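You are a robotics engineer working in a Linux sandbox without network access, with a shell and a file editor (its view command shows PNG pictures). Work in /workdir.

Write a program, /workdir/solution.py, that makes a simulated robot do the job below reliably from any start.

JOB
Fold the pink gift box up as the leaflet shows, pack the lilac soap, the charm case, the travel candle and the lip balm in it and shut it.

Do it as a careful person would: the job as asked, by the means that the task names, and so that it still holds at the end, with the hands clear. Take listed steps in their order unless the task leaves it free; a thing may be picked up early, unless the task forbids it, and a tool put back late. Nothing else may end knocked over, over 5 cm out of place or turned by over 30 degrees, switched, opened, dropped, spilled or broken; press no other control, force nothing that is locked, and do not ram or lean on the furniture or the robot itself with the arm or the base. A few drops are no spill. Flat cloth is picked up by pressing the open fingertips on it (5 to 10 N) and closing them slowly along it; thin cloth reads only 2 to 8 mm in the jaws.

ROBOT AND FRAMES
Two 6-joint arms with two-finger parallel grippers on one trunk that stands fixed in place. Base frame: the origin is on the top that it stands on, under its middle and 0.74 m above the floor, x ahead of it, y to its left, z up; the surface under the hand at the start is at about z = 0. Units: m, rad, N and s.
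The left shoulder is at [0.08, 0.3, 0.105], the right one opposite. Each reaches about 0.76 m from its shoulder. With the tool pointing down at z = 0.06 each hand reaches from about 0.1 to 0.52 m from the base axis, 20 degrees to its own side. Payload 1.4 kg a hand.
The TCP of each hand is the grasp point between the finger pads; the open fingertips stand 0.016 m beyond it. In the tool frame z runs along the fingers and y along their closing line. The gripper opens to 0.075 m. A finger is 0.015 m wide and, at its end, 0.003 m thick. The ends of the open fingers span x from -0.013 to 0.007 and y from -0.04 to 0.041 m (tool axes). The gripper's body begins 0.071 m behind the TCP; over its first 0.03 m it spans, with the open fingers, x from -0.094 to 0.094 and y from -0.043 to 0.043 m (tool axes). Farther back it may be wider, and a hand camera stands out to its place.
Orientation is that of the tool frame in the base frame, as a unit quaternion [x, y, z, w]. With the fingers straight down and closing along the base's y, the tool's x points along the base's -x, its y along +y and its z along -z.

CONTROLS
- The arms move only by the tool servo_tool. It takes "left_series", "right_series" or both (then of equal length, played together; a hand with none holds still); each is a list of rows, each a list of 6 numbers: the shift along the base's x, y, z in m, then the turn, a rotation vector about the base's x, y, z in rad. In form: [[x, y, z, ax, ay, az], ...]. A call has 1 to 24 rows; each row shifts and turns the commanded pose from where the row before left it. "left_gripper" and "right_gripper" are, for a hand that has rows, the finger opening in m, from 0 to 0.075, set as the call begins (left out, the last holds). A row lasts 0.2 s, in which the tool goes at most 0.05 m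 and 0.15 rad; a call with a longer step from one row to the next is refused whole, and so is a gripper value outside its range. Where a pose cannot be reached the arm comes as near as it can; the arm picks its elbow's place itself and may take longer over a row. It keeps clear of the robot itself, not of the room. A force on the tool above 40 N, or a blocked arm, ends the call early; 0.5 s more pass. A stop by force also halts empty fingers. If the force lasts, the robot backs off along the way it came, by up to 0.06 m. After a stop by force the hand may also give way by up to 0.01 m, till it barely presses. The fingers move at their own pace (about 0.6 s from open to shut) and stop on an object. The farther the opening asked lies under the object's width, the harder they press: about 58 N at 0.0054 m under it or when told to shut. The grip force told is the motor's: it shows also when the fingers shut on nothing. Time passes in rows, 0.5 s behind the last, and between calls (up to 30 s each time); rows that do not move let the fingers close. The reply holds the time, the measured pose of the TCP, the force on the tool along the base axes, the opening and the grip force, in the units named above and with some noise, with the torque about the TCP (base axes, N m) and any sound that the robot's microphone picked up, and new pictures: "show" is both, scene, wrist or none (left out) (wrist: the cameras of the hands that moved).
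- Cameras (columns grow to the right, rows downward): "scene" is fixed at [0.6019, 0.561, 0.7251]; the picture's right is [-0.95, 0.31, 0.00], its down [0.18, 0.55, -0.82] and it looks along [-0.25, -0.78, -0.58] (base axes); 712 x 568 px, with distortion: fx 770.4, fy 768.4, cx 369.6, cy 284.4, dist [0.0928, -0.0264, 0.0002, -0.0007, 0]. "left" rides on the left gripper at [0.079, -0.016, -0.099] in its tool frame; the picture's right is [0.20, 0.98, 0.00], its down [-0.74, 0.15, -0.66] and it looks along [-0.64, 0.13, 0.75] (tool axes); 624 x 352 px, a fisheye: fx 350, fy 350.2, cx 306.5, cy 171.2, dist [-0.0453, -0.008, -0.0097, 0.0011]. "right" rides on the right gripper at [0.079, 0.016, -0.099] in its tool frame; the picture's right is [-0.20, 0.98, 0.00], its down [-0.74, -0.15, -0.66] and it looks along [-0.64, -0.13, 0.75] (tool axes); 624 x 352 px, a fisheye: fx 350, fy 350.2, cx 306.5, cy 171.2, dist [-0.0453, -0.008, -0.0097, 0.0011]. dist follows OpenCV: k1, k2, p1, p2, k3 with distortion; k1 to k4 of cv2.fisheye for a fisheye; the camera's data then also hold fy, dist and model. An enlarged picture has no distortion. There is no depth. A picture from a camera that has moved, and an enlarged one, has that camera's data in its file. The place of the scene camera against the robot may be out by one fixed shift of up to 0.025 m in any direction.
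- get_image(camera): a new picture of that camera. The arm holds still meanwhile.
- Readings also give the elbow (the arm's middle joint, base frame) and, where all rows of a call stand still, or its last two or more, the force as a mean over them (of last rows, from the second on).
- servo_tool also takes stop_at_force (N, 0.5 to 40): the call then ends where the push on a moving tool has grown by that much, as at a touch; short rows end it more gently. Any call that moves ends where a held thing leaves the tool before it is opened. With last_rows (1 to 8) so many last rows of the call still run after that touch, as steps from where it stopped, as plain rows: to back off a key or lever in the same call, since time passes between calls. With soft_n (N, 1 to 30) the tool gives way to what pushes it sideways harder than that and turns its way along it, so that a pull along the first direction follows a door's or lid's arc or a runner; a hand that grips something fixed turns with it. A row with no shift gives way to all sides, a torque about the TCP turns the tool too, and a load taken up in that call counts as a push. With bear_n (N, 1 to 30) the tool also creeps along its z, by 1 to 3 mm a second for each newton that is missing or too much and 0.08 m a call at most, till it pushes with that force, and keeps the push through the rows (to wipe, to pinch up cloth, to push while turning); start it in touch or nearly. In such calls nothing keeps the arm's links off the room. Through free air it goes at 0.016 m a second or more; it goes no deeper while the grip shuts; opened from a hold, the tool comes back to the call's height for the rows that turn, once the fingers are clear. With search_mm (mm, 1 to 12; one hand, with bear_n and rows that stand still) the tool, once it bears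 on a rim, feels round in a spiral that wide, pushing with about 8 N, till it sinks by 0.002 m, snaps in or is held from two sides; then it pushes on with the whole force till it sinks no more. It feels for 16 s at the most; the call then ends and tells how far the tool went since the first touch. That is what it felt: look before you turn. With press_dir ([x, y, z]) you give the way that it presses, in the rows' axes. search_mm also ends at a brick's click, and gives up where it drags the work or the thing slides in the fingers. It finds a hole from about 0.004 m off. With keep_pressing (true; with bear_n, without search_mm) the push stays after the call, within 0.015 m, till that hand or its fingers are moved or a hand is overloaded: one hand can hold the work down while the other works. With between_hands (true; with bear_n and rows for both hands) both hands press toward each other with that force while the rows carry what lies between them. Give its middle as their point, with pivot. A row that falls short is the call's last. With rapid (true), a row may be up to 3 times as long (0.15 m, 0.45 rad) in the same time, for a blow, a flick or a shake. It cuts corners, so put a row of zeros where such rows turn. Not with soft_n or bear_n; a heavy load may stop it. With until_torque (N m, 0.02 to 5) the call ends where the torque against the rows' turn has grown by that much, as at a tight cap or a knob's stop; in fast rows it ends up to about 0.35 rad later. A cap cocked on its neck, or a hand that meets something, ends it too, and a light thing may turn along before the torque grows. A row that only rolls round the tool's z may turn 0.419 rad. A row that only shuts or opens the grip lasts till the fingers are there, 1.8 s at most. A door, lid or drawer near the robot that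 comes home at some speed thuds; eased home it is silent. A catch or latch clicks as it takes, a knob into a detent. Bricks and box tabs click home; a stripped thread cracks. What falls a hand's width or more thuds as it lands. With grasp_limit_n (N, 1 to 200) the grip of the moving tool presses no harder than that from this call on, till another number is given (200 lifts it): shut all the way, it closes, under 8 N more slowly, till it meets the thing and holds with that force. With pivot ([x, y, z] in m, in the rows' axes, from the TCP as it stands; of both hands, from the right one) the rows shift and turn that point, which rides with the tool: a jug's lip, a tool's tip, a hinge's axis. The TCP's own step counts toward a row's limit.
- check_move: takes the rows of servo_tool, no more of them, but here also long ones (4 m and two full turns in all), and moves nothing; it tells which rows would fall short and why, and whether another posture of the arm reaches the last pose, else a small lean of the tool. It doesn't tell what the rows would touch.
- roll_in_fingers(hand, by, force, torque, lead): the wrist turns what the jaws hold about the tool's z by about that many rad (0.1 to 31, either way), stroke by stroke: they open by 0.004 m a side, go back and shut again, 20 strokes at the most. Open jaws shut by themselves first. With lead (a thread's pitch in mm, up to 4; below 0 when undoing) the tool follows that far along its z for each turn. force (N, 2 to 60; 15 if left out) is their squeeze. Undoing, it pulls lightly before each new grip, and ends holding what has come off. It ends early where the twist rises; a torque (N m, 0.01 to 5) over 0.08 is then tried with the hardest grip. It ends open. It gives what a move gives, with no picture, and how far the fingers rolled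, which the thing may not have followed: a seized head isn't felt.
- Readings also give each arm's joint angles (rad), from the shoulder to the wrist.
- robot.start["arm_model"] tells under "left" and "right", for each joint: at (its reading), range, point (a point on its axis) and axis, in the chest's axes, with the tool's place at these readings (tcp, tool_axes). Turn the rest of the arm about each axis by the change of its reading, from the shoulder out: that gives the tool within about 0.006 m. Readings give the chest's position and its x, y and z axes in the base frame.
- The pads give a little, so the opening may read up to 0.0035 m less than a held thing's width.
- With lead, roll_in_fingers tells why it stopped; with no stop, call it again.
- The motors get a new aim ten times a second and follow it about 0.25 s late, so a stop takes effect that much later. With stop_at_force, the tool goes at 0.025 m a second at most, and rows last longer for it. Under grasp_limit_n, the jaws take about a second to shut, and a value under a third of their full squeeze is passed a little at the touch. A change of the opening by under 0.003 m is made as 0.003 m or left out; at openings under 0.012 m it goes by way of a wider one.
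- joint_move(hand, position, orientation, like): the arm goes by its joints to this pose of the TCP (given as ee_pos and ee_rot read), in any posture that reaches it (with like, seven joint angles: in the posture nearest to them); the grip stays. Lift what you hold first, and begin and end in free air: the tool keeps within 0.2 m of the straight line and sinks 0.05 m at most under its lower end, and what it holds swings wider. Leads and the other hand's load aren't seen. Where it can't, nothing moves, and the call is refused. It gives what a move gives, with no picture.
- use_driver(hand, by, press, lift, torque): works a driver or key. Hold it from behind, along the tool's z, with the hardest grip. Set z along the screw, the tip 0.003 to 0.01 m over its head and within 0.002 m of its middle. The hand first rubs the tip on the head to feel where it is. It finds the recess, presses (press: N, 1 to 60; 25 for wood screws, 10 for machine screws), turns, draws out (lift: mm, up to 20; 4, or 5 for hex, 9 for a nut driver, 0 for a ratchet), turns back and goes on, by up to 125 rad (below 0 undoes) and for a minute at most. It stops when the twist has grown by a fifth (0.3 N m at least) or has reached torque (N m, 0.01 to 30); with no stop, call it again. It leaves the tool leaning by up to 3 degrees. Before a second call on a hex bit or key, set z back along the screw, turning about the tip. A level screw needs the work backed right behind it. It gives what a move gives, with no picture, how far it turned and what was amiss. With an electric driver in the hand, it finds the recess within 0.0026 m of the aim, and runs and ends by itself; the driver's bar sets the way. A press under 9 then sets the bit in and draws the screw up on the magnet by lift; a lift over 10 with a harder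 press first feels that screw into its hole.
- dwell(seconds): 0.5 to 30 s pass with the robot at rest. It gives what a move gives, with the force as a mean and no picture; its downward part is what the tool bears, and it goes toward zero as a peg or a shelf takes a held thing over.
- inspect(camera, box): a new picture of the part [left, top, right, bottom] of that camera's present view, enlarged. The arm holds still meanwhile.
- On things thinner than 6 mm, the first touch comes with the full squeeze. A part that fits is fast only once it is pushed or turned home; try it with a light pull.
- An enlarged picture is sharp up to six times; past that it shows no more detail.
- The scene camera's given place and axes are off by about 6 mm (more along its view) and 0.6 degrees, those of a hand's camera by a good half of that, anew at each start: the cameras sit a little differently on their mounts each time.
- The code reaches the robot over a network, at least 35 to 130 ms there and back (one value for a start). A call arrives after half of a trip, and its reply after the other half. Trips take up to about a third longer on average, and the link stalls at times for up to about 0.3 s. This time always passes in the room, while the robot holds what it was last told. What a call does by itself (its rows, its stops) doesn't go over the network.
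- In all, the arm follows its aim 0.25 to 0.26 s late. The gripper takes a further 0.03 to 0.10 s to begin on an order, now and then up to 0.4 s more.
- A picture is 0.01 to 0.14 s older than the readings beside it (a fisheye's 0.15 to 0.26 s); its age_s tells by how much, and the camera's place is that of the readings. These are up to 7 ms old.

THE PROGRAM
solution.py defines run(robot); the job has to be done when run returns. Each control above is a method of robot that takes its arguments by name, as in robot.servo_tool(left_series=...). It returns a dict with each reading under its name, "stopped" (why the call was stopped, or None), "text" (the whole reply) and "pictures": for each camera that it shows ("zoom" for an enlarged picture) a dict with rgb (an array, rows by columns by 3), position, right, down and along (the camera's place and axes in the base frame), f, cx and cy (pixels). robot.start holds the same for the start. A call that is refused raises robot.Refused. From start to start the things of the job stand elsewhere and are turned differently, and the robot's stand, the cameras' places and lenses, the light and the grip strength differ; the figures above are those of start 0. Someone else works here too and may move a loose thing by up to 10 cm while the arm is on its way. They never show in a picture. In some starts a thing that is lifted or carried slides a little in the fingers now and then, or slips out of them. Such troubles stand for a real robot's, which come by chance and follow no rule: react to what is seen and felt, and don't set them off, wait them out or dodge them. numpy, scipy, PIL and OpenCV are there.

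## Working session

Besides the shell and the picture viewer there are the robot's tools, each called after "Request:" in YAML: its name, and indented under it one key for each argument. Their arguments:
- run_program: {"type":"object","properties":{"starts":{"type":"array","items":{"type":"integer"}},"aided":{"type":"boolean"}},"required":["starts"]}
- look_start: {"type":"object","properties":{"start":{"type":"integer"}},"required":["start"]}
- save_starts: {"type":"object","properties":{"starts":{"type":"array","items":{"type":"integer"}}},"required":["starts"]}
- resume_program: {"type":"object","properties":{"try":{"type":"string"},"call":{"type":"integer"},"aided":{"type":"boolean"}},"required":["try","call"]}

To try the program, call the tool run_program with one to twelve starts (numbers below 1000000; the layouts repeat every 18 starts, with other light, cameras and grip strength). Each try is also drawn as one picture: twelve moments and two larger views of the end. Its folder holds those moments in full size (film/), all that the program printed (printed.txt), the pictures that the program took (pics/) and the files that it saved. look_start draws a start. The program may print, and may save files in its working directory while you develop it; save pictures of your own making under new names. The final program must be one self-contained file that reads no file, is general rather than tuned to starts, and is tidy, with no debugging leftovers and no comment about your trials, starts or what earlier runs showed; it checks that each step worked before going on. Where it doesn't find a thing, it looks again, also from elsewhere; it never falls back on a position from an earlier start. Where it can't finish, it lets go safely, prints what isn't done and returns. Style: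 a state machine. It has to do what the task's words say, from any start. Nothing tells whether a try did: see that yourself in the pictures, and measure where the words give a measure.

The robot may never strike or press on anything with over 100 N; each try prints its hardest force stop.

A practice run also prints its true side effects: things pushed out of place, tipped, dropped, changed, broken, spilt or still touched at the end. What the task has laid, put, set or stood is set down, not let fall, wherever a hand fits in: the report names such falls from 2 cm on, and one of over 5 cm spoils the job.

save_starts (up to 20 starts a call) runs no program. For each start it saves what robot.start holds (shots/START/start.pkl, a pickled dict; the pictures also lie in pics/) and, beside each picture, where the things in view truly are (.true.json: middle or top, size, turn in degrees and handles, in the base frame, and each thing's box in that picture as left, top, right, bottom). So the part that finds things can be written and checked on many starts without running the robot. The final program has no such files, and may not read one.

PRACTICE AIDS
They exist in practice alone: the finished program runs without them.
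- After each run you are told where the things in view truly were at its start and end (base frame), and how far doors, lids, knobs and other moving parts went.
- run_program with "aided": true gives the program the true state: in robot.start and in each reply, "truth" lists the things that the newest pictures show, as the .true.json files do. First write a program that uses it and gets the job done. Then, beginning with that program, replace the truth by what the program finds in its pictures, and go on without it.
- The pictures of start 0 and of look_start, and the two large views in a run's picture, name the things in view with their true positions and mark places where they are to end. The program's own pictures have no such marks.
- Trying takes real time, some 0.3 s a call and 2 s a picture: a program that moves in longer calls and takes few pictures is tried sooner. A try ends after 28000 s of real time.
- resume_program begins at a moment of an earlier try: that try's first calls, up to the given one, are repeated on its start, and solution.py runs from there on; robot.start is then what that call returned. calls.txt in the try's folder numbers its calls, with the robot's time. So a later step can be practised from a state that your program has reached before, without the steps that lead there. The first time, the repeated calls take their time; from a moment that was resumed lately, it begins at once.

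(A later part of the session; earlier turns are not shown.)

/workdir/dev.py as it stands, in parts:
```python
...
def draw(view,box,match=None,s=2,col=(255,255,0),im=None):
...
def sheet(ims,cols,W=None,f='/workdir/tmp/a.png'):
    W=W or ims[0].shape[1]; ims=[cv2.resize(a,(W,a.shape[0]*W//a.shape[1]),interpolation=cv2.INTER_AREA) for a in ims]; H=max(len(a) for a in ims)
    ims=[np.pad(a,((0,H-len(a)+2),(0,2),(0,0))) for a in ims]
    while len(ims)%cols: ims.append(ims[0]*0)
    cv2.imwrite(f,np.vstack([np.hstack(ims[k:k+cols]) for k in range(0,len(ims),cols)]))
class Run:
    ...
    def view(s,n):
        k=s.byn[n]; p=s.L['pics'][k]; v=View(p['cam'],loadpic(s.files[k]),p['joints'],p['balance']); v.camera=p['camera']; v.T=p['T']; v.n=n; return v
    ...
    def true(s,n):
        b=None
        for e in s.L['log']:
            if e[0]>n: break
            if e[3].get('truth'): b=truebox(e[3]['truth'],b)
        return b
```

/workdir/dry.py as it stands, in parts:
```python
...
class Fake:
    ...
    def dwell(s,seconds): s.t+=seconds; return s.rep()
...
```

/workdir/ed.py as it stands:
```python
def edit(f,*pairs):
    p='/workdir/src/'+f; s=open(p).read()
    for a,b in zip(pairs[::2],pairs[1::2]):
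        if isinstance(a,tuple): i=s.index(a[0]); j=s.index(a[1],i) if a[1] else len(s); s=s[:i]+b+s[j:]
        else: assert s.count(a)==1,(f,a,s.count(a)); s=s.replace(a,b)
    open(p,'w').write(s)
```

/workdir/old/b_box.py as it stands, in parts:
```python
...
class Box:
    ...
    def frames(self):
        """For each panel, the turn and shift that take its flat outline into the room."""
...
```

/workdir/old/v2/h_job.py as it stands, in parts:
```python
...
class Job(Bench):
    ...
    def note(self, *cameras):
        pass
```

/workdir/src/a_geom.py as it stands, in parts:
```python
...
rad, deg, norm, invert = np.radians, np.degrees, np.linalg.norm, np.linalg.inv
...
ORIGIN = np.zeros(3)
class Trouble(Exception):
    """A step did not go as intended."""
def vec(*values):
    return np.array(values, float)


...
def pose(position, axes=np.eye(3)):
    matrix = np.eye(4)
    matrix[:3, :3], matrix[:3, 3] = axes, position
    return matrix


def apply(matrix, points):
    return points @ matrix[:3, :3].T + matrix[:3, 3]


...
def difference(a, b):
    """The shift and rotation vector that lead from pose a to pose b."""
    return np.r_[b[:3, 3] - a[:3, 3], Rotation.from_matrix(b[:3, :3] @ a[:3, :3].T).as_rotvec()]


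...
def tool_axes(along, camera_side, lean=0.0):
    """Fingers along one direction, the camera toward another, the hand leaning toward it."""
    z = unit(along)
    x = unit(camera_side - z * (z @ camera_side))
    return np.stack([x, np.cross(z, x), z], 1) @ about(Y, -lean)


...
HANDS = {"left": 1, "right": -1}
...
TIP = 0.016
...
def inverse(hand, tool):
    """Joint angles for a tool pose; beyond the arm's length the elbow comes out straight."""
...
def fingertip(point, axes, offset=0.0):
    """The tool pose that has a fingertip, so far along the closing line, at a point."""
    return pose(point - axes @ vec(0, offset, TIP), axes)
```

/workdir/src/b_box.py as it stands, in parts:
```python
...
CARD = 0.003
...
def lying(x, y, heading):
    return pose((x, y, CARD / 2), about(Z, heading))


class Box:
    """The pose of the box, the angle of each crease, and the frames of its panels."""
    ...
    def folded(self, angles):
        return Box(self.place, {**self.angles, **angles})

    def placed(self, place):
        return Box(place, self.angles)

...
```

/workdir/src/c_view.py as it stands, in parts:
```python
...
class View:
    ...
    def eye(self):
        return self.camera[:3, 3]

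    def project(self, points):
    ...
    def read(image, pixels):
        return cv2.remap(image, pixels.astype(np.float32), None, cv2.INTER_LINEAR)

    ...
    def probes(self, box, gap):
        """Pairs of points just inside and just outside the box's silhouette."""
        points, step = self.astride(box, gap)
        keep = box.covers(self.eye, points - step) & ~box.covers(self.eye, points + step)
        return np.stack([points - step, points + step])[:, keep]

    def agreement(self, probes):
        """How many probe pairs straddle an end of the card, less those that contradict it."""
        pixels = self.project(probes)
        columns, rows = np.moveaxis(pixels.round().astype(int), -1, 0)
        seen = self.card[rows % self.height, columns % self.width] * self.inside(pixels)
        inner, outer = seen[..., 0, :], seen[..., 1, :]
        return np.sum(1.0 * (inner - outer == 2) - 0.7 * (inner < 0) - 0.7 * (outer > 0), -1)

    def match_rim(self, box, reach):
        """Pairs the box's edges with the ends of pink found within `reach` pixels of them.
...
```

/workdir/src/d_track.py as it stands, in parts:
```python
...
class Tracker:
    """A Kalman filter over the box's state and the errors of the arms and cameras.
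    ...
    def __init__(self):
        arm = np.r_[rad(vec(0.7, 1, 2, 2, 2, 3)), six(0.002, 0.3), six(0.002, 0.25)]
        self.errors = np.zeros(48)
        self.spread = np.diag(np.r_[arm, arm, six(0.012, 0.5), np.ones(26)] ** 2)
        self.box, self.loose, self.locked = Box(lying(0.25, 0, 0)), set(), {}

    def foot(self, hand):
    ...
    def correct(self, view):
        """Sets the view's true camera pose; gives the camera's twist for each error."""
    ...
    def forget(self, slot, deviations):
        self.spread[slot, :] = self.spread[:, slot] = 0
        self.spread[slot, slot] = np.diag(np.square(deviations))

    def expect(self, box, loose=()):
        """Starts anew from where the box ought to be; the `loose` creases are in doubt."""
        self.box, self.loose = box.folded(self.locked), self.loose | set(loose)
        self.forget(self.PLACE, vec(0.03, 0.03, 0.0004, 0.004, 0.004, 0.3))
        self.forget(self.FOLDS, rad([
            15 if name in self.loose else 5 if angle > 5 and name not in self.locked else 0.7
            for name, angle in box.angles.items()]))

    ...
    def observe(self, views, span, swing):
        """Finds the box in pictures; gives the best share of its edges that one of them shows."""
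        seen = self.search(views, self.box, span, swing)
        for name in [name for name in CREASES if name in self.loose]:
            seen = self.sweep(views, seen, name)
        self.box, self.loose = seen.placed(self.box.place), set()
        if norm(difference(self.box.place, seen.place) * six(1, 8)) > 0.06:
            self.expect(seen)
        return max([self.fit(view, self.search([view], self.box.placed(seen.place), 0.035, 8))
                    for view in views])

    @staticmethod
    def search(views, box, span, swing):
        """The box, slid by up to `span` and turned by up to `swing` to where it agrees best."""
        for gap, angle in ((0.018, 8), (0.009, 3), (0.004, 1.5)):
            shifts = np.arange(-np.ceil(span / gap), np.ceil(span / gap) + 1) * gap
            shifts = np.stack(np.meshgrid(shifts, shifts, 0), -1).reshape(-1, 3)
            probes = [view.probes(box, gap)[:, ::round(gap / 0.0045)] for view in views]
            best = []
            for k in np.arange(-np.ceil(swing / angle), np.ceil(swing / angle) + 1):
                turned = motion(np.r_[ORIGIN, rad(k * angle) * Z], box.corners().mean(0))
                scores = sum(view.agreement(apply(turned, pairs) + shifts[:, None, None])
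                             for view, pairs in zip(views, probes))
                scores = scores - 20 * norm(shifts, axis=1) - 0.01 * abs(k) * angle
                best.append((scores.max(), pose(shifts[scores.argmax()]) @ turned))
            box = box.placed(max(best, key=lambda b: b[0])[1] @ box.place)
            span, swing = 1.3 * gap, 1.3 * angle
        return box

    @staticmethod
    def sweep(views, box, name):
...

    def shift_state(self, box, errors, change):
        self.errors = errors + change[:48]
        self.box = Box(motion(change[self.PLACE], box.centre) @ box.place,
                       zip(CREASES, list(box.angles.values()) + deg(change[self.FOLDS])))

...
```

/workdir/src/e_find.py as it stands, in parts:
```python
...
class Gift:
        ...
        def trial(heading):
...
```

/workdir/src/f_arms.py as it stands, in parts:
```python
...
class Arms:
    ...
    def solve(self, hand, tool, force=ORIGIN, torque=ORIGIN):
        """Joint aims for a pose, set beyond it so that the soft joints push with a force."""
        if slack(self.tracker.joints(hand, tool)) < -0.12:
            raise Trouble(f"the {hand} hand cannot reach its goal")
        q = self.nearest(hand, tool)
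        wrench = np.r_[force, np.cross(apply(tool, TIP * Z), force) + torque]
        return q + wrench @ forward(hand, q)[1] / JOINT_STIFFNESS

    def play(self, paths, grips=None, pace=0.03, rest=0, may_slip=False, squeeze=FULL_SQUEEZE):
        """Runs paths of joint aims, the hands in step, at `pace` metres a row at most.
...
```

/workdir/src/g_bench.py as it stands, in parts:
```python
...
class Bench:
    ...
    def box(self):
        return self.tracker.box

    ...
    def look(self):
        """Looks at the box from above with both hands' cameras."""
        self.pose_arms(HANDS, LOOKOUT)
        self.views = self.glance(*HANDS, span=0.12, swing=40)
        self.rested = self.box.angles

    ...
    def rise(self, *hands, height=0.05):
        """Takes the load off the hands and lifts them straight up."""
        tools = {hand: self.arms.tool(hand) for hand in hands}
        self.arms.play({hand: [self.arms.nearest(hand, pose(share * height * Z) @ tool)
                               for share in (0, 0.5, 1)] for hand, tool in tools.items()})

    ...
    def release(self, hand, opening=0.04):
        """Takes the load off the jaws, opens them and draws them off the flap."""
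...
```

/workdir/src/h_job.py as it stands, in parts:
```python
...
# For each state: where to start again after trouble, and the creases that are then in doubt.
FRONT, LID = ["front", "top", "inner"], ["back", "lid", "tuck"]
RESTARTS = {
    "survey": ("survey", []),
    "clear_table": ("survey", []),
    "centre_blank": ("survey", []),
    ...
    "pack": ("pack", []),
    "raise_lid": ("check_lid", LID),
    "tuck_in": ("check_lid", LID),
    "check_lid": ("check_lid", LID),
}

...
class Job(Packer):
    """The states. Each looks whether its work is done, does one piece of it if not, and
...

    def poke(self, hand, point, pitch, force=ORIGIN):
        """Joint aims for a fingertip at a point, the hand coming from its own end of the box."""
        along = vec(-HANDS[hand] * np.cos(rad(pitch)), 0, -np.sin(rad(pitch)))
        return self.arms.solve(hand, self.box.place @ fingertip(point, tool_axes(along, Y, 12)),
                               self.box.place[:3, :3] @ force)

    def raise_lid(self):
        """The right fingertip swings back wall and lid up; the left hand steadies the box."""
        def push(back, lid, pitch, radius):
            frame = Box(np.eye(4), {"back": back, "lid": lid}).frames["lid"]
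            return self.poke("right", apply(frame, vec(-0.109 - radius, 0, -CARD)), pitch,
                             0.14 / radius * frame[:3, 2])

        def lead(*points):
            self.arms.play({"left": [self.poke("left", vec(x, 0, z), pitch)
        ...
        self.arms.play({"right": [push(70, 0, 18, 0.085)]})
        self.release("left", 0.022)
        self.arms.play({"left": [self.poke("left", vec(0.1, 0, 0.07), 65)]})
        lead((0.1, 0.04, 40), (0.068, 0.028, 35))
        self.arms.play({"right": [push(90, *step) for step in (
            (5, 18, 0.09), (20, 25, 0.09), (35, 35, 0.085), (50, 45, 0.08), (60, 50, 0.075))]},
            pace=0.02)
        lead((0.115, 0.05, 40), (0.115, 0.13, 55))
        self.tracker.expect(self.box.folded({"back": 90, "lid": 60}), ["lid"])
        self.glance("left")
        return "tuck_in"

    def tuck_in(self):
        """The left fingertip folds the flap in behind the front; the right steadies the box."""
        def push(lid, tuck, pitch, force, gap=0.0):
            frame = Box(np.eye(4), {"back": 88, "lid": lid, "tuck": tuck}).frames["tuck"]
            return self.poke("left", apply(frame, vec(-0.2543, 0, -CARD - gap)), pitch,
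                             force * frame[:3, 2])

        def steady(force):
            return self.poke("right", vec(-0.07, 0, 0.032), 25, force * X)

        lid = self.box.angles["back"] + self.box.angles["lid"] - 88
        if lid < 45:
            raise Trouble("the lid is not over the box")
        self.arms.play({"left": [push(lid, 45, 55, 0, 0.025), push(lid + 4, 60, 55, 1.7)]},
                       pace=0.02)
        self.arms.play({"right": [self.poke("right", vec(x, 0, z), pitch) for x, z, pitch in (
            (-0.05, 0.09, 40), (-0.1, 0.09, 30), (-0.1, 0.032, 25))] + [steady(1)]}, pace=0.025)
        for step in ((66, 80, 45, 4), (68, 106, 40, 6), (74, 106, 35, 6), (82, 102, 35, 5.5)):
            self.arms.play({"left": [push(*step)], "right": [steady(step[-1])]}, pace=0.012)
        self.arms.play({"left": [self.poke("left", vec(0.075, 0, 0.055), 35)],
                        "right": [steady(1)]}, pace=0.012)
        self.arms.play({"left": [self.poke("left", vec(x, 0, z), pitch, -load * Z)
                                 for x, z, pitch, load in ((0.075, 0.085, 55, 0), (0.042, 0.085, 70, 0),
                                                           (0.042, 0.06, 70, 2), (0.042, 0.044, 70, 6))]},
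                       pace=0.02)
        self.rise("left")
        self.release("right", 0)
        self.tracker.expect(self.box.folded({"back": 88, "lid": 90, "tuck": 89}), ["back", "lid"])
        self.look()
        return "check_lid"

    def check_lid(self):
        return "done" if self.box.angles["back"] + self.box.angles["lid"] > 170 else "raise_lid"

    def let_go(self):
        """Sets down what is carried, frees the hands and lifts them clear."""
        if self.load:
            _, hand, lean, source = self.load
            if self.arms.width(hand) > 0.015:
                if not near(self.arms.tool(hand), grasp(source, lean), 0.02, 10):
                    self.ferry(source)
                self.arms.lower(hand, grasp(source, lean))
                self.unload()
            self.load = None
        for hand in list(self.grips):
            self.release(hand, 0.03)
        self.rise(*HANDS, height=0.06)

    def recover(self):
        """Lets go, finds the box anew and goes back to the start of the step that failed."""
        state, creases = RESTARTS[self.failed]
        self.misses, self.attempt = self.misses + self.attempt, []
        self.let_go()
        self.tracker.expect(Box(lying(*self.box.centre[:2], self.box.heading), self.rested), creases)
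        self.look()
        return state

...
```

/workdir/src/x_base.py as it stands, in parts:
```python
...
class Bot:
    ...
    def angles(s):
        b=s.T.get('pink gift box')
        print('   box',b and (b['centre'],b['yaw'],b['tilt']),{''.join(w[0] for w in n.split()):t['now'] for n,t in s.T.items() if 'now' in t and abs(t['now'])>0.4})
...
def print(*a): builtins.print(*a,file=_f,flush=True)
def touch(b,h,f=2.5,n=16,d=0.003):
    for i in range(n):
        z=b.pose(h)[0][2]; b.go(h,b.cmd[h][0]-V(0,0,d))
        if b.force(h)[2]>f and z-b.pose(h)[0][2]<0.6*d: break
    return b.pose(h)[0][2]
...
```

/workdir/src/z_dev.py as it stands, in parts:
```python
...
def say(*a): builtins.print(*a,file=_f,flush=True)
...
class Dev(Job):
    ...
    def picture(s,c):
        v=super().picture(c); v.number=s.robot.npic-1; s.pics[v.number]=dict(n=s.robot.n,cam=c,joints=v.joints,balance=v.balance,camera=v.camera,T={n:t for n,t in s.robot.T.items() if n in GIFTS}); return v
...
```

```bash
cd /workdir && cat dev.py && cat out && cat > tmp/k1.py <<'E'
exec(open('/workdir/dev.py').read())
for st in (0,6,7,10,12,14,15,16,17):
    R=Run('069_start%d'%st)
    n,s=[(m,pickle.loads(s)) for m,s in R.L['snaps'] if pickle.loads(s)['state']=='tuck_in'][0]
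    B=Box(*s['box']); T=R.true(n); t=Tracker(); t.errors=s['errors']
    x=[e[3] for e in R.L['log'] if e[0]<=n and 'right_ee_pos' in e[3]][-1]
    tool=t.tool('right',inverse('right',pose(x['right_ee_pos'],Rotation.from_quat(x['right_ee_rot']).as_matrix())))
    tip=apply(invert(B.place)@tool,TIP*Z)
    ls=[l for l in R.L['looks'] if l['n']<=n][-3:]
    print(st,'trk %.0f/%.0f/%.0f'%tuple(B.angles[k] for k in LID),'true %.0f/%.0f/%.0f'%tuple(T.angles[k] for k in LID),'tip',(tip*1e3).round(),[('%.2f'%l['q'],(difference(l['true'][0],l['found'][0])[[0,1,2,5]]*(1e3,1e3,1e3,57.3)).round().tolist()) for l in ls])
E
python3 tmp/k1.py
```

```text
import glob,json,pickle,sys,copy,os
sys.path.insert(0,'/workdir')
for f in sorted(glob.glob('/workdir/src/[a-h]*_*.py')): exec(compile(open(f).read(),f,'exec'))
from util import loadpic
exec(open('/workdir/src/y_truth.py').read())
def draw(view,box,match=None,s=2,col=(255,255,0),im=None):
    if im is None: im=cv2.resize(np.ascontiguousarray(np.asarray(view.lens['rgb'])[:,:,::-1]),None,fx=s,fy=s,interpolation=cv2.INTER_CUBIC)
    for n,F in (box.frames.items() if box else ()):
        o=PANELS[n].outline; P=apply(F,np.concatenate([np.linspace(a,b,int(norm(a-b)/0.004)+2) for a,b in zip(o,np.roll(o,-1,0))]))
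        P=P+F[:3,2]*CARD/2*np.sign((view.eye-F[:3,3])@F[:3,2])
        for p in view.project(P)[~box.hides(view.eye,P)]: cv2.circle(im,(int((p[0]+.5)*s),int((p[1]+.5)*s)),1,col,-1)
    if match is not None:
        for p in match[3]: cv2.circle(im,(int((p[0]+.5)*s),int((p[1]+.5)*s)),1,(0,0,255),-1)
    return im
def sheet(ims,cols,W=None,f='/workdir/tmp/a.png'):
    W=W or ims[0].shape[1]; ims=[cv2.resize(a,(W,a.shape[0]*W//a.shape[1]),interpolation=cv2.INTER_AREA) for a in ims]; H=max(len(a) for a in ims)
    ims=[np.pad(a,((0,H-len(a)+2),(0,2),(0,0))) for a in ims]
    while len(ims)%cols: ims.append(ims[0]*0)
    cv2.imwrite(f,np.vstack([np.hstack(ims[k:k+cols]) for k in range(0,len(ims),cols)]))
class Run:
    def __init__(s,r):
        s.d=sorted(glob.glob('/workdir/runs/'+r+'*'))[0]; s.L=pickle.load(open(s.d+'/log.pkl','rb'))
        s.files=[x[:-4] for x in sorted(glob.glob(s.d+'/pics/*.png'),key=lambda s:int(s.split('/')[-1].split('_')[0])) if '/000_' not in x]
        s.files=s.files[len(s.files)-sum(e[1] in("get_image","inspect") for e in s.L["log"]):]
        s.byn={p['n']:k for k,p in s.L['pics'].items()}; s.log={e[0]:e for e in s.L['log']}
    def view(s,n):
        k=s.byn[n]; p=s.L['pics'][k]; v=View(p['cam'],loadpic(s.files[k]),p['joints'],p['balance']); v.camera=p['camera']; v.T=p['T']; v.n=n; return v
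    def calls(s,fn): return [n for n in s.byn if any(w[0]==fn for w in s.log[n][3]['where'])]
    def true(s,n):
        b=None
        for e in s.L['log']:
            if e[0]>n: break
            if e[3].get('truth'): b=truebox(e[3]['truth'],b)
        return b
#!/bin/bash
# out [run] [start] [grep]
r=${1:-.}; [ $r = . ] && r=$(ls /workdir/runs|tail -1|cut -c1-3)
for d in /workdir/runs/${r}_start${2:-*}; do echo "#### $(basename $d)"; grep -E "${3:-.}" $d/out.txt | cut -c1-170; done
0 trk 91/54/44 true 91/54/43 tip [-1.  2. 89.] [('0.69', [8.0, -3.0, -0.0, -0.0]), ('0.57', [6.0, -1.0, 0.0, 0.0]), ('0.84', [8.0, -2.0, 0.0, -0.0])]
6 trk 92/52/43 true 91/54/42 tip [ 2.  1. 92.] [('0.66', [8.0, -3.0, 0.0, -0.0]), ('0.62', [6.0, -3.0, 0.0, 0.0]), ('0.75', [7.0, -3.0, 0.0, -0.0])]
7 trk 84/61/40 true 91/51/43 tip [-4. 16. 89.] [('0.67', [8.0, -2.0, 0.0, -0.0]), ('0.65', [7.0, -2.0, 0.0, -0.0]), ('0.69', [20.0, -3.0, 0.0, -1.0])]
10 trk 92/53/44 true 91/54/43 tip [ 1.  4. 90.] [('0.63', [3.0, -1.0, -0.0, 0.0]), ('0.43', [1.0, 0.0, 0.0, 1.0]), ('0.83', [3.0, -0.0, 0.0, 1.0])]
12 trk 90/56/43 true 91/56/43 tip [ 1.  4. 87.] [('0.60', [-7.0, -3.0, 1.0, -1.0]), ('0.45', [-8.0, -4.0, 0.0, -0.0]), ('0.59', [-6.0, -7.0, 0.0, -1.0])]
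14 trk 91/56/44 true 91/57/43 tip [ 2.  4. 88.] [('0.70', [6.0, 4.0, -0.0, 1.0]), ('0.52', [5.0, 5.0, 0.0, 2.0]), ('0.86', [7.0, 6.0, 0.0, 1.0])]
15 trk 91/55/41 true 91/55/43 tip [-1.  5. 88.] [('0.68', [-6.0, -0.0, 0.0, 0.0]), ('0.48', [-7.0, -1.0, 0.0, 0.0]), ('0.59', [-5.0, -1.0, 0.0, 0.0])]
16 trk 88/63/42 true 91/52/43 tip [-1.  3. 91.] [('0.69', [5.0, -1.0, -0.0, -0.0]), ('0.49', [3.0, -1.0, 0.0, 0.0]), ('0.46', [4.0, -2.0, 0.0, -0.0])]
17 trk 91/55/44 true 91/56/43 tip [ 2.  5. 88.] [('0.69', [-3.0, -7.0, 0.0, -2.0]), ('0.53', [-5.0, -7.0, 0.0, -1.0]), ('0.82', [-2.0, -7.0, 0.0, -1.0])]
```

```bash
cd /workdir && cat > tmp/k2.py <<'E'
exec(open('/workdir/dev.py').read())
ims=[]
for st in (0,6,7,10,12,14,15,16,17):
    R=Run('069_start%d'%st)
    n,s=[(m,pickle.loads(s)) for m,s in R.L['snaps'] if pickle.loads(s)['state']=='tuck_in'][0]
    l=[l for l in R.L['looks'] if l['n']<=n][-1]; T=Box(*l['true'])
    t=Tracker(); t.errors=l['errors'].copy(); t.spread=l['spread'].copy(); t.locked=s['locked']
    G=Box(*l['guess']); t.expect(G.folded({'back':91,'lid':54,'tuck':43})); v=R.view(l['n']); t.correct(v)
    q=t.observe([v],0.02,6); B=t.box
    f=lambda B:(difference(T.place,B.place)[[0,1,2,5]]*(1e3,1e3,1e3,57.3)).round().tolist()
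    print(st,'trk %.0f/%.0f/%.0f'%tuple(B.angles[k] for k in LID),'true %.0f/%.0f/%.0f'%tuple(T.angles[k] for k in LID),'%.2f'%q,f(B),'guess',f(G))
    if st in (7,16,6,10): ims.append(draw(v,B,s=1))
sheet(ims,2)
E
python3 tmp/k2.py
```

```text
0 trk 91/54/44 true 91/54/43 0.84 [8.0, -2.0, 0.0, -0.0] guess [7.0, -1.0, 0.0, 1.0]
6 trk 92/52/43 true 91/54/42 0.76 [7.0, -3.0, 0.0, -0.0] guess [6.0, -2.0, 0.0, 0.0]
7 trk 88/56/38 true 91/51/43 0.81 [3.0, -2.0, 0.0, -1.0] guess [7.0, -4.0, 0.0, 0.0]
10 trk 91/53/45 true 91/54/43 0.84 [3.0, -0.0, 0.0, 1.0] guess [0.0, 1.0, 0.0, 0.0]
12 trk 91/56/44 true 91/56/43 0.59 [-7.0, -7.0, 0.0, -1.0] guess [-7.0, -7.0, 0.0, -0.0]
14 trk 91/56/44 true 91/57/43 0.85 [7.0, 5.0, 0.0, 1.0] guess [4.0, 5.0, 0.0, 2.0]
15 trk 91/55/42 true 91/55/43 0.59 [-5.0, -1.0, 0.0, 0.0] guess [-7.0, 0.0, 0.0, 0.0]
16 trk 89/55/40 true 91/52/43 0.60 [4.0, -2.0, 0.0, -0.0] guess [4.0, -3.0, 0.0, 1.0]
17 trk 91/55/44 true 91/56/43 0.82 [-2.0, -7.0, 0.0, -1.0] guess [-5.0, -4.0, 0.0, -0.0]
```

View /workdir/tmp/a.png

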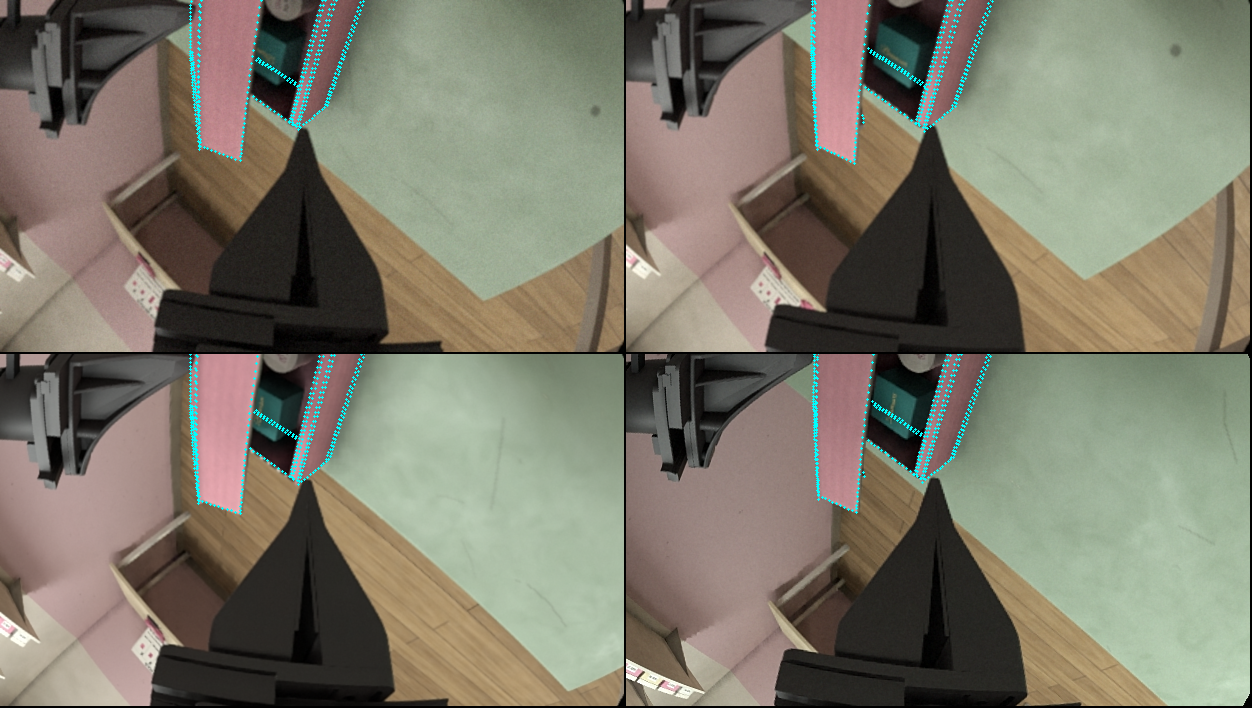

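```bash
cd /workdir && cat > tmp/k3.py <<'E'
exec(open('/workdir/dev.py').read())
import time
H=[dict(zip(LID,a)) for a in ((17,1,44),(46,3,44),(46,25,44),(48,41,62),(86,83,91),(88,92,86))]
for st in (0,6,7,10,12,14,15,16,17):
    R=Run('069_start%d'%st)
    n,s=[(m,pickle.loads(s)) for m,s in R.L['snaps'] if pickle.loads(s)['state']=='check_lid'][0]
    l=[l for l in R.L['looks'] if l['n']<=n][-1]; T=Box(*l['true'])
    t=Tracker(); t.errors=l['errors'].copy(); t.spread=l['spread'].copy(); t.locked=s['locked']
    G=Box(*l['guess']); vs=[R.view(l['n']-1),R.view(l['n'])]
    for v in vs: t.correct(v)
    t0=time.time(); Bs=[t.search(vs,G.folded(h),0.12,40) for h in H]; t0=time.time()-t0
    sc=[sum(v.agreement(v.probes(b,0.003))+len(v.match_rim(b,3)[0]) for v in vs) for b in Bs]
    s2=[sum(v.agreement(v.probes(b,0.006)) for v in vs) for b in Bs]
    t.expect(G.folded(H[int(np.argmax(sc))])); q=t.observe(vs,0.12,40); B=t.box
    f=lambda B:(difference(T.place,B.place)[[0,1,2,5]]*(1e3,1e3,1e3,57.3)).round().tolist()
    print(st,np.round(sc).astype(int),np.round(s2).astype(int),'trk %.0f/%.0f/%.0f'%tuple(B.angles[k] for k in LID),'true %.0f/%.0f/%.0f'%tuple(T.angles[k] for k in LID),'%.2f'%q,f(B),'%.1fs'%t0)
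E
python3 tmp/k3.py
```

```text
0 [-22 -53 168 634 -74  48] [ -7 -66  75 424  -3 -56] trk 51/38/65 true 49/41/60 0.71 [9.0, -1.0, 0.0, 0.0] 0.9s
6 [ 24 -54 188 626 -49  88] [ -7 -49  43 445  -6 -54] trk 50/38/66 true 49/40/61 0.71 [8.0, -3.0, 0.0, -0.0] 1.0s
7 [-35 -68  23 588 -55 -89] [  -2  -46   28  392  -64 -207] trk 50/37/59 true 49/39/55 0.65 [10.0, -2.0, 0.0, -1.0] 1.0s
10 [310 301 208 148 616 742] [125 144  63  30 579 552] trk 85/86/93 true 88/95/85 0.83 [2.0, 3.0, -0.0, 0.0] 1.0s
12 [ 56 149  48 -42 521 529] [ 31  44 -48 -70 423 445] trk 82/89/89 true 87/95/85 0.80 [-7.0, -1.0, -0.0, -1.0] 1.0s
14 [ 81  71 184 580  -2  95] [ 43  51 130 445  57  22] trk 51/36/63 true 50/38/59 0.66 [7.0, 6.0, 0.0, 1.0] 0.9s
15 [198 229 139  66 496 672] [ 72 102  26 -33 559 546] trk 83/93/86 true 87/95/85 0.78 [-6.0, 1.0, 0.0, 0.0] 0.9s
16 [  -8 -159  169  333  -39   57] [  -2 -136   83  294    1  -56] trk 49/35/62 true 48/36/59 0.63 [6.0, -0.0, 0.0, -0.0] 0.9s
17 [ -68  -47  -75  535 -135 -101] [ -39  -43  -70  308 -153 -162] trk 49/38/64 true 49/40/60 0.62 [-3.0, -5.0, 0.0, -1.0] 0.9s
```

```bash
cd /workdir && cat > tmp/k4.py <<'E'
exec(open('/workdir/dev.py').read())
ims=[]
for st in (10,12,15):
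    R=Run('069_start%d'%st)
    n,s=[(m,pickle.loads(s)) for m,s in R.L['snaps'] if pickle.loads(s)['state']=='check_lid'][0]
    l=[l for l in R.L['looks'] if l['n']<=n][-1]; T=Box(*l['true'])
    t=Tracker(); t.errors=l['errors'].copy(); t.spread=l['spread'].copy(); t.locked=s['locked']
    G=Box(*l['guess']); vs=[R.view(l['n']-1),R.view(l['n'])]
    for v in vs: t.correct(v)
    print({k:round(a) for k,a in G.angles.items()}); print({k:round(a) for k,a in T.angles.items()})
    t.expect(G.folded({'back':88,'lid':93,'tuck':86,'back ear+':90,'back ear-':90,'wing+':90,'wing-':90})); q=t.observe(vs,0.12,40); B=t.box
    print(st,'trk %.0f/%.0f/%.0f'%tuple(B.angles[k] for k in LID))
    for v in vs:
        im=draw(v,B,v.match_rim(B,3),s=3); c=(v.project(B.centre+0.02*Z)*3).astype(int); ims.append(im[max(0,c[1]-300):c[1]+300,max(0,c[0]-330):c[0]+330])
sheet(ims,3,500)
E
python3 tmp/k4.py
```

```text
{'front': 89, 'top': 86, 'inner': 94, 'back': 88, 'lid': 90, 'tuck': 89, 'side+': 90, 'front ear+': 90, 'back ear+': 86, 'wing+': 88, 'side-': 90, 'front ear-': 90, 'back ear-': 86, 'wing-': 88}
{'front': 89, 'top': 88, 'inner': 91, 'back': 88, 'lid': 95, 'tuck': 85, 'side+': 90, 'front ear+': 90, 'back ear+': 91, 'wing+': 88, 'side-': 90, 'front ear-': 90, 'back ear-': 89, 'wing-': 88}
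10 trk 86/86/93
{'front': 89, 'top': 86, 'inner': 94, 'back': 88, 'lid': 90, 'tuck': 89, 'side+': 90, 'front ear+': 90, 'back ear+': 87, 'wing+': 88, 'side-': 90, 'front ear-': 90, 'back ear-': 86, 'wing-': 90}
{'front': 89, 'top': 82, 'inner': 97, 'back': 87, 'lid': 95, 'tuck': 85, 'side+': 89, 'front ear+': 90, 'back ear+': 90, 'wing+': 89, 'side-': 89, 'front ear-': 90, 'back ear-': 90, 'wing-': 88}
12 trk 82/89/89
{'front': 89, 'top': 86, 'inner': 94, 'back': 88, 'lid': 90, 'tuck': 89, 'side+': 90, 'front ear+': 90, 'back ear+': 86, 'wing+': 87, 'side-': 90, 'front ear-': 90, 'back ear-': 86, 'wing-': 85}
{'front': 89, 'top': 80, 'inner': 99, 'back': 87, 'lid': 95, 'tuck': 85, 'side+': 89, 'front ear+': 90, 'back ear+': 90, 'wing+': 89, 'side-': 89, 'front ear-': 90, 'back ear-': 90, 'wing-': 88}
15 trk 83/93/86
```

View /workdir/tmp/a.png

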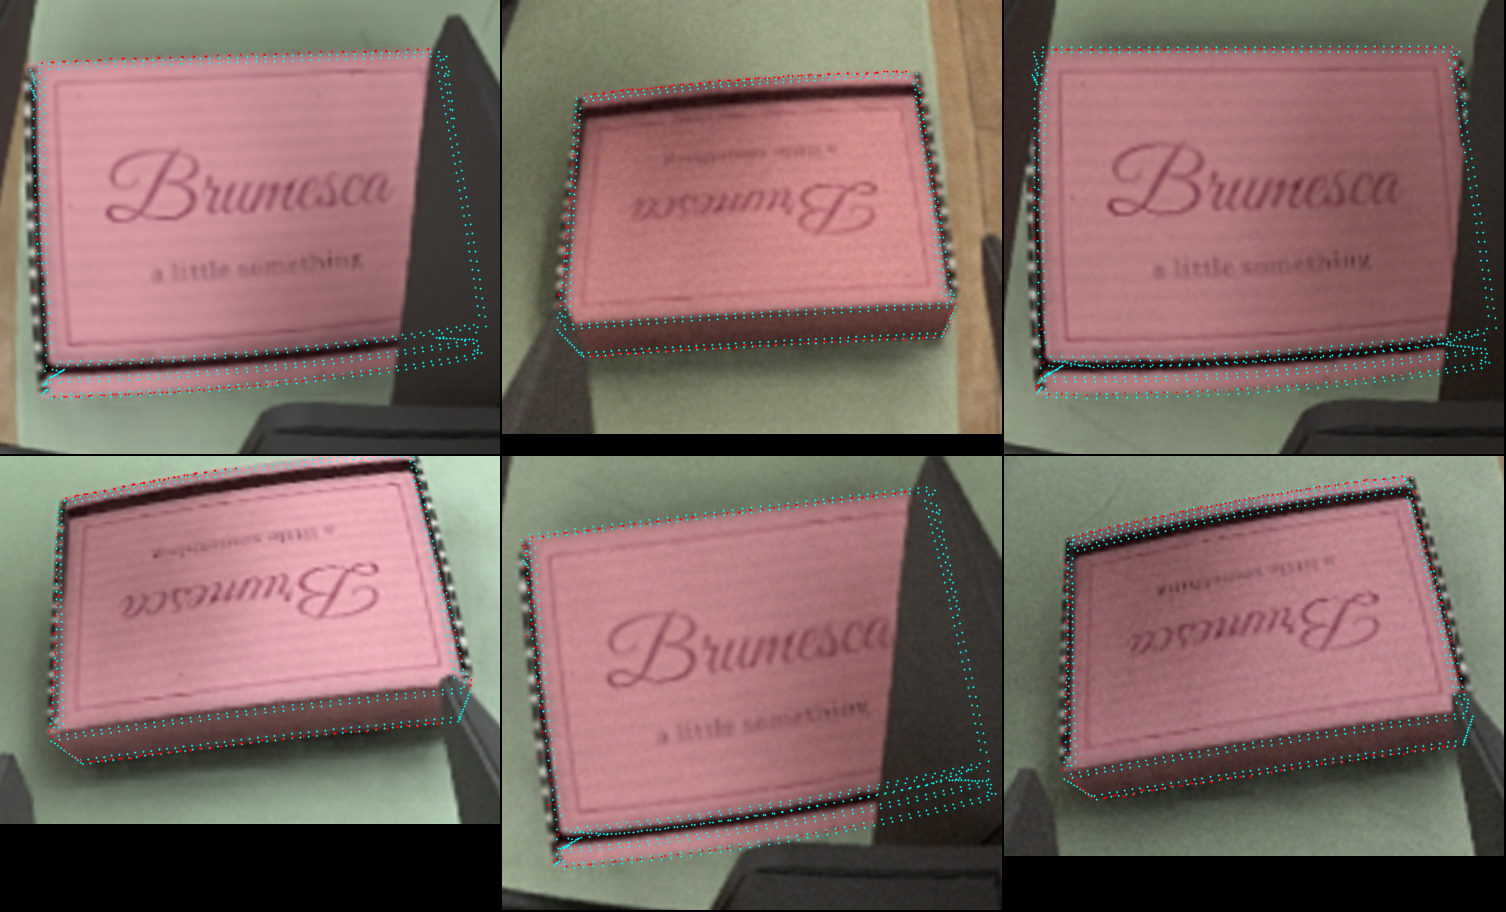

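```bash
cd /workdir
python3 - <<'E'
from ed import edit
edit('d_track.py',
'''        self.box, self.loose, self.locked = Box(lying(0.25, 0, 0)), set(), {}
''','''        self.box, self.loose, self.shapes, self.locked = Box(lying(0.25, 0, 0)), set(), [], {}
''',
('    def expect(self','        self.forget(self.PLACE'),'''    def expect(self, box, loose=(), shapes=()):
        """Starts anew from where the box ought to be.

        The `loose` creases are in doubt, and the box may have any of the `shapes` instead.
        """
        self.box, self.loose = box.folded(self.locked), self.loose | set(loose)
        self.shapes += shapes
''',
'''        seen = self.search(views, self.box, span, swing)
''','''        seen = max((self.search(views, self.box.folded(shape), span, swing)
                    for shape in [{}, *self.shapes]), key=lambda box: self.score(views, box))
''',
'''        self.box, self.loose = seen.placed(self.box.place), set()
''','''        self.box, self.loose, self.shapes = seen.placed(self.box.place), set(), []
''',
('''    @staticmethod
    def sweep''','    def shift_state'),'''    @staticmethod
    def score(views, box):
        return sum(view.agreement(view.probes(box, 0.003)) + len(view.match_rim(box, 3)[0])
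                   for view in views)

    def sweep(self, views, box, name):
        """The box with one crease at the angle at which it agrees best."""
        return max([box] + [box.folded({name: angle}) for angle in range(0, 101, 5)],
                   key=lambda trial: self.score(views, trial)
                   - 0.15 * abs(trial.angles[name] - box.angles[name]))

''')
edit('h_job.py',
('    def poke(','    def raise_lid'),'''    def poke(self, hand, point, pitch, force=ORIGIN, opening=0.0):
        """Joint aims for the lower fingertip at a point, the hand coming from its end of the box."""
        along = vec(-HANDS[hand] * np.cos(rad(pitch)), 0, -np.sin(rad(pitch)))
        tool = fingertip(point, tool_axes(along, Y, 12), HANDS[hand] * opening / 2)
        return self.arms.solve(hand, self.box.place @ tool, self.box.place[:3, :3] @ force)

''',
'''self.box.folded({"back": 90, "lid": 60}), ["lid"])''','''self.box.folded({"back": 91, "lid": 54}), shapes=LID_SHAPES)''',
('    def tuck_in','    def let_go'),'''    def tuck_in(self):
        """One left finger folds the flap in behind the front, and the other then shuts the lid.

        The right hand backs the box meanwhile.
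        """
        opening = 0.04

        def push(lid, tuck, pitch, force, gap=0.0):
            frame = Box(np.eye(4), {"back": 88, "lid": lid, "tuck": tuck}).frames["tuck"]
            return self.poke("left", apply(frame, vec(-0.2523, 0, -CARD / 2 - gap)), pitch,
                             force * (frame[:3, 2] - 0.2 * Z), opening)

        def steady(force):
            return self.poke("right", vec(-0.07, 0, 0.032), 25, force * X)

        lid = self.box.angles["back"] + self.box.angles["lid"] - 88
        if not 42 < lid < 70:
            raise Trouble("the lid is not over the box")
        self.arms.play({"left": [push(lid, 45, 55, 0, 0.025), push(lid + 5, 60, 55, 1.5)]},
                       {"left": opening}, 0.02)
        self.arms.play({"right": [self.poke("right", vec(x, 0, z), pitch) for x, z, pitch in (
            (-0.05, 0.09, 40), (-0.1, 0.09, 30), (-0.1, 0.032, 25))] + [steady(1)]}, pace=0.025)
        for step in ((66, 80, 45, 4), (68, 104, 40, 5.5), (74, 104, 40, 5.5), (81, 102, 45, 5)):
            self.arms.play({"left": [push(*step)], "right": [steady(step[-1])]}, pace=0.012)
        for x, z, pitch, force, load in ((0.05, 0.05, 65, 4.5, 2), (0.054, 0.05, 80, 3, 2.5),
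                                         (0.066, 0.052, 88, 0, 2), (0.078, 0.05, 90, 0, 2.5),
                                         (0.078, 0.043, 90, 0, 4)):
            self.arms.play({"left": [self.poke("left", vec(x, 0, z), pitch, vec(-force, 0, -load),
                                               opening)],
                            "right": [steady(max(1, force))]}, pace=0.012)
        self.lid_height = apply(self.arms.tool("left"), vec(0, -opening / 2, TIP))[2]
        self.rise("left")
        self.release("right", 0)
        self.tracker.expect(self.box, shapes=LID_SHAPES)
        self.look()
        return "check_lid"

    def check_lid(self):
        return "done" if self.box.angles["back"] + self.box.angles["lid"] > 160 else "raise_lid"

''',
'''FRONT, LID = ["front", "top", "inner"], ["back", "lid", "tuck"]
''','''FRONT, LID = ["front", "top", "inner"], ["back", "lid", "tuck"]
LID_SHAPES = [dict(zip(LID, angles)) for angles in (
    (17, 1, 44), (46, 3, 44), (46, 25, 44), (48, 40, 60), (88, 92, 86))]
''',
'''    "raise_lid": ("check_lid", LID),
    "tuck_in": ("check_lid", LID),
    "check_lid": ("check_lid", LID),
''','''    "raise_lid": ("check_lid", []),
    "tuck_in": ("check_lid", []),
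''',
'''self.rested), creases)''','''self.rested), creases,
                            LID_SHAPES if state == "check_lid" else ())''')
E
cat > tmp/x_dwell.py <<'E'
_cl=Job.check_lid
def _c(s):
    r=_cl(s); say('lid_height',getattr(s,'lid_height',None),r,{k:round(s.box.angles[k]) for k in LID})
    if r=='done':
        for _ in range(2):
            s.robot.dwell(seconds=20); s.picture('left'); s.note('dwell'); say([round(s.robot.true.angles[k],1) for k in LID])
    return r
Dev.check_lid=_c
E
./mkdev troubles=1 from=069_start6:raise_lid,069_start16:raise_lid,069_start7:raise_lid,069_start0:check_lid extra=tmp/x_dwell.py; python3 dry.py 6 0.38 q | tail -8
```

```text
resume 069_start6 call 474 clock 847.6
resume 069_start16 call 550 clock 910.3
resume 069_start7 call 494 clock 846.8
resume 069_start0 call 524 clock 856.4Traceback (most recent call last):
  File "/workdir/dry.py", line 61, in <module>
    F=Fake(); G['run'](F); pickle.dump(LOW,open('low.pkl','wb'))
  File "/workdir/dry.py", line 13, in __init__
    if SNAP: s.T={h:forward(h,q)[0] for h,q in pickle.loads(base64.b64decode(SNAP))['aim'].items()}; s.start.pop('truth')
                                                            ~~~~~~~~~~~~~~~~^^^^^^
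    s = _bytes_from_decode_data(s)
    raise TypeError("argument should be a bytes-like object or ASCII "
                    "string, not %r" % s.__class__.__name__) from None
TypeError: argument should be a bytes-like object or ASCII string, not 'list'
```

```bash
cd /workdir && ./mkdev && python3 dry.py 6 0.38 q | tail -6; ./mkdev troubles=1 from=069_start6:raise_lid,069_start16:raise_lid,069_start7:raise_lid,069_start0:check_lid extra=tmp/x_dwell.py; nproc
```

```text
Not done: the box is not shut. Stopped at 'raise lid' (no progress). Gifts not packed: none.
== END raise_lid 761 t1430 (252,-288,2) h26 
resume 069_start6 call 474 clock 847.6
resume 069_start16 call 550 clock 910.3
resume 069_start7 call 494 clock 846.8
resume 069_start0 call 524 clock 856.4
2
```

Request:
resume_program:
  try: "069_start6"
  call: 474
  aided: true

```text
start 6: the program ran to its end; ended at 956 s after 45 calls; force stops 0; side effects: none; picture: runs/070_start6/film.png
truly, at the start (base frame, m): pink gift box middle [0.252, -0.288, 0.002], turned 116.0 degrees; lilac soap middle [0.188, -0.497, 0.013], turned -49.0 degrees; pink gift box inside top [0.251, -0.289, 0.003], turned 116.0 degrees; charm case middle [0.279, -0.515, 0.015], turned 161.0 degrees; travel candle middle [0.1, -0.069, 0.014], turned -115.0 degrees; lip balm middle [0.236, -0.079, 0.012], turned -170.0 degrees; pink gift box left front ear middle [0.383, -0.351, 0.002], turned to -0.0 degrees (shut 90.0, open 0.0); pink gift box inner wall middle [0.376, -0.228, 0.002], turned to 0.0 degrees (shut 90.0, open 0.0); pink gift box wall top middle [0.354, -0.239, 0.002], turned to -0.0 degrees (shut 90.0, open 0.0); pink gift box front wall middle [0.332, -0.25, 0.002], turned to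 -0.0 degrees (shut 90.0, open 0.0); pink gift box left side middle [0.301, -0.39, 0.002], turned to 0.0 degrees (shut 90.0, open 0.0); pink gift box right front ear middle [0.285, -0.147, 0.002], turned to -0.0 degrees (shut 90.0, open 0.0); pink gift box left back ear middle [0.222, -0.428, 0.002], turned to 0.0 degrees (shut 90.0, open 0.0); pink gift box right side middle [0.203, -0.186, 0.002], turned to 0.0 degrees (shut 90.0, open 0.0); pink gift box back wall middle [0.173, -0.327, 0.002], turned to -0.0 degrees (shut 90.0, open 0.0); pink gift box right back ear middle [0.124, -0.225, 0.002], turned to 0.0 degrees (shut 90.0, open 0.0)
truly, at the end (base frame, m): pink gift box middle [0.269, 0.089, 0.002], turned -175.0 degrees; pink gift box inside top [0.269, 0.087, 0.003], turned -175.0 degrees; pink gift box lid middle [0.27, 0.082, 0.046], turned to 91.7 degrees (shut 90.0, open 0.0); pink gift box wall top middle [0.264, 0.152, 0.045], turned to 84.3 degrees (shut 90.0, open 0.0); pink gift box left lid wing middle [0.357, 0.092, 0.03], turned to 87.4 degrees (shut 90.0, open 0.0); pink gift box lid flap middle [0.265, 0.144, 0.03], turned to 87.5 degrees (shut 90.0, open 0.0); pink gift box left side middle [0.361, 0.096, 0.023], turned to 89.3 degrees (shut 90.0, open 0.0); pink gift box left back ear middle [0.342, 0.031, 0.023], turned to 89.3 degrees (shut 90.0, open 0.0); pink gift box back wall middle [0.275, 0.021, 0.023], turned to 86.9 degrees (shut 90.0, open 0.0); pink gift box inner wall middle [0.264, 0.148, 0.024], turned to 94.7 degrees (shut 90.0, open 0.0); pink gift box left front ear middle [0.328, 0.157, 0.023], turned to 89.5 degrees (shut 90.0, open 0.0); pink gift box front wall middle [0.264, 0.155, 0.023], turned to 89.3 degrees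 (shut 90.0, open 0.0); pink gift box right side middle [0.178, 0.081, 0.023], turned to 88.9 degrees (shut 90.0, open 0.0)
truly, parts that move: pink gift box left front ear turns from 90 (shut) to 0 (open) degrees: -0 at the start, -1.4 to 164.4 on the way, 89.5 at the end; pink gift box inner wall turns from 90 (shut) to 0 (open) degrees: 0 at the start, 0 to 112.7 on the way, 94.7 at the end; pink gift box wall top turns from 90 (shut) to 0 (open) degrees: -0 at the start, -0 to 98.4 on the way, 84.3 at the end; pink gift box front wall turns from 90 (shut) to 0 (open) degrees: -0 at the start, -0.3 to 91.6 on the way, 89.3 at the end; pink gift box left side turns from 90 (shut) to 0 (open) degrees: 0 at the start, 0 to 135.9 on the way, 89.3 at the end; pink gift box right front ear turns from 90 (shut) to 0 (open) degrees: -0 at the start, -1.3 to 132.6 on the way, 89.5 at the end; pink gift box left back ear turns from 90 (shut) to 0 (open) degrees: 0 at the start, -1.4 to 165.5 on the way, 89.3 at the end; pink gift box right side turns from 90 (shut) to 0 (open) degrees: 0 at the start, 0 to 136.5 on the way, 88.9 at the end
```

```bash
cd /workdir && ./out
```

```text
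#### 070_start6
resumed 474 849.1
== raise_lid 475 t849 (263,86,2) h95 ba=19 tu=42 be+85 w+87 be-87 w-86
  . look 483 r q0.62 +6 -3 +0.2
  . look 494 l q0.79 +7 -3 -0.5
== tuck_in 494 t886 (269,87,2) h94 ba=91 li=54 tu=42 be+90 w+87 be-87 w-87
  . look 513 lr q0.88 +7 -1 -0.0
== check_lid 513 t912 (269,89,2) h95 ba=87 li=92 tu=88 be+89 w+87 be-89 w-87
lid_height 0.05103705832850057 done {'back': 85, 'lid': 87, 'tuck': 93}
   515 dwell (269,89,2) h95 ba=87 li=92 tu=88 be+89 w+87 be-89 w-87 | w 74.9 74.9 F [-2, 0, -2] [0, 0, 0]
[86.9, 91.7, 87.5]
   517 dwell (269,89,2) h95 ba=87 li=92 tu=88 be+89 w+87 be-89 w-87 | w 74.9 74.9 F [-2, 0, -2] [0, 0, 0]
[86.9, 91.7, 87.5]
== END done 517 t955 (269,89,2) h95 ba=87 li=92 tu=88 be+89 w+87 be-89 w-87
```

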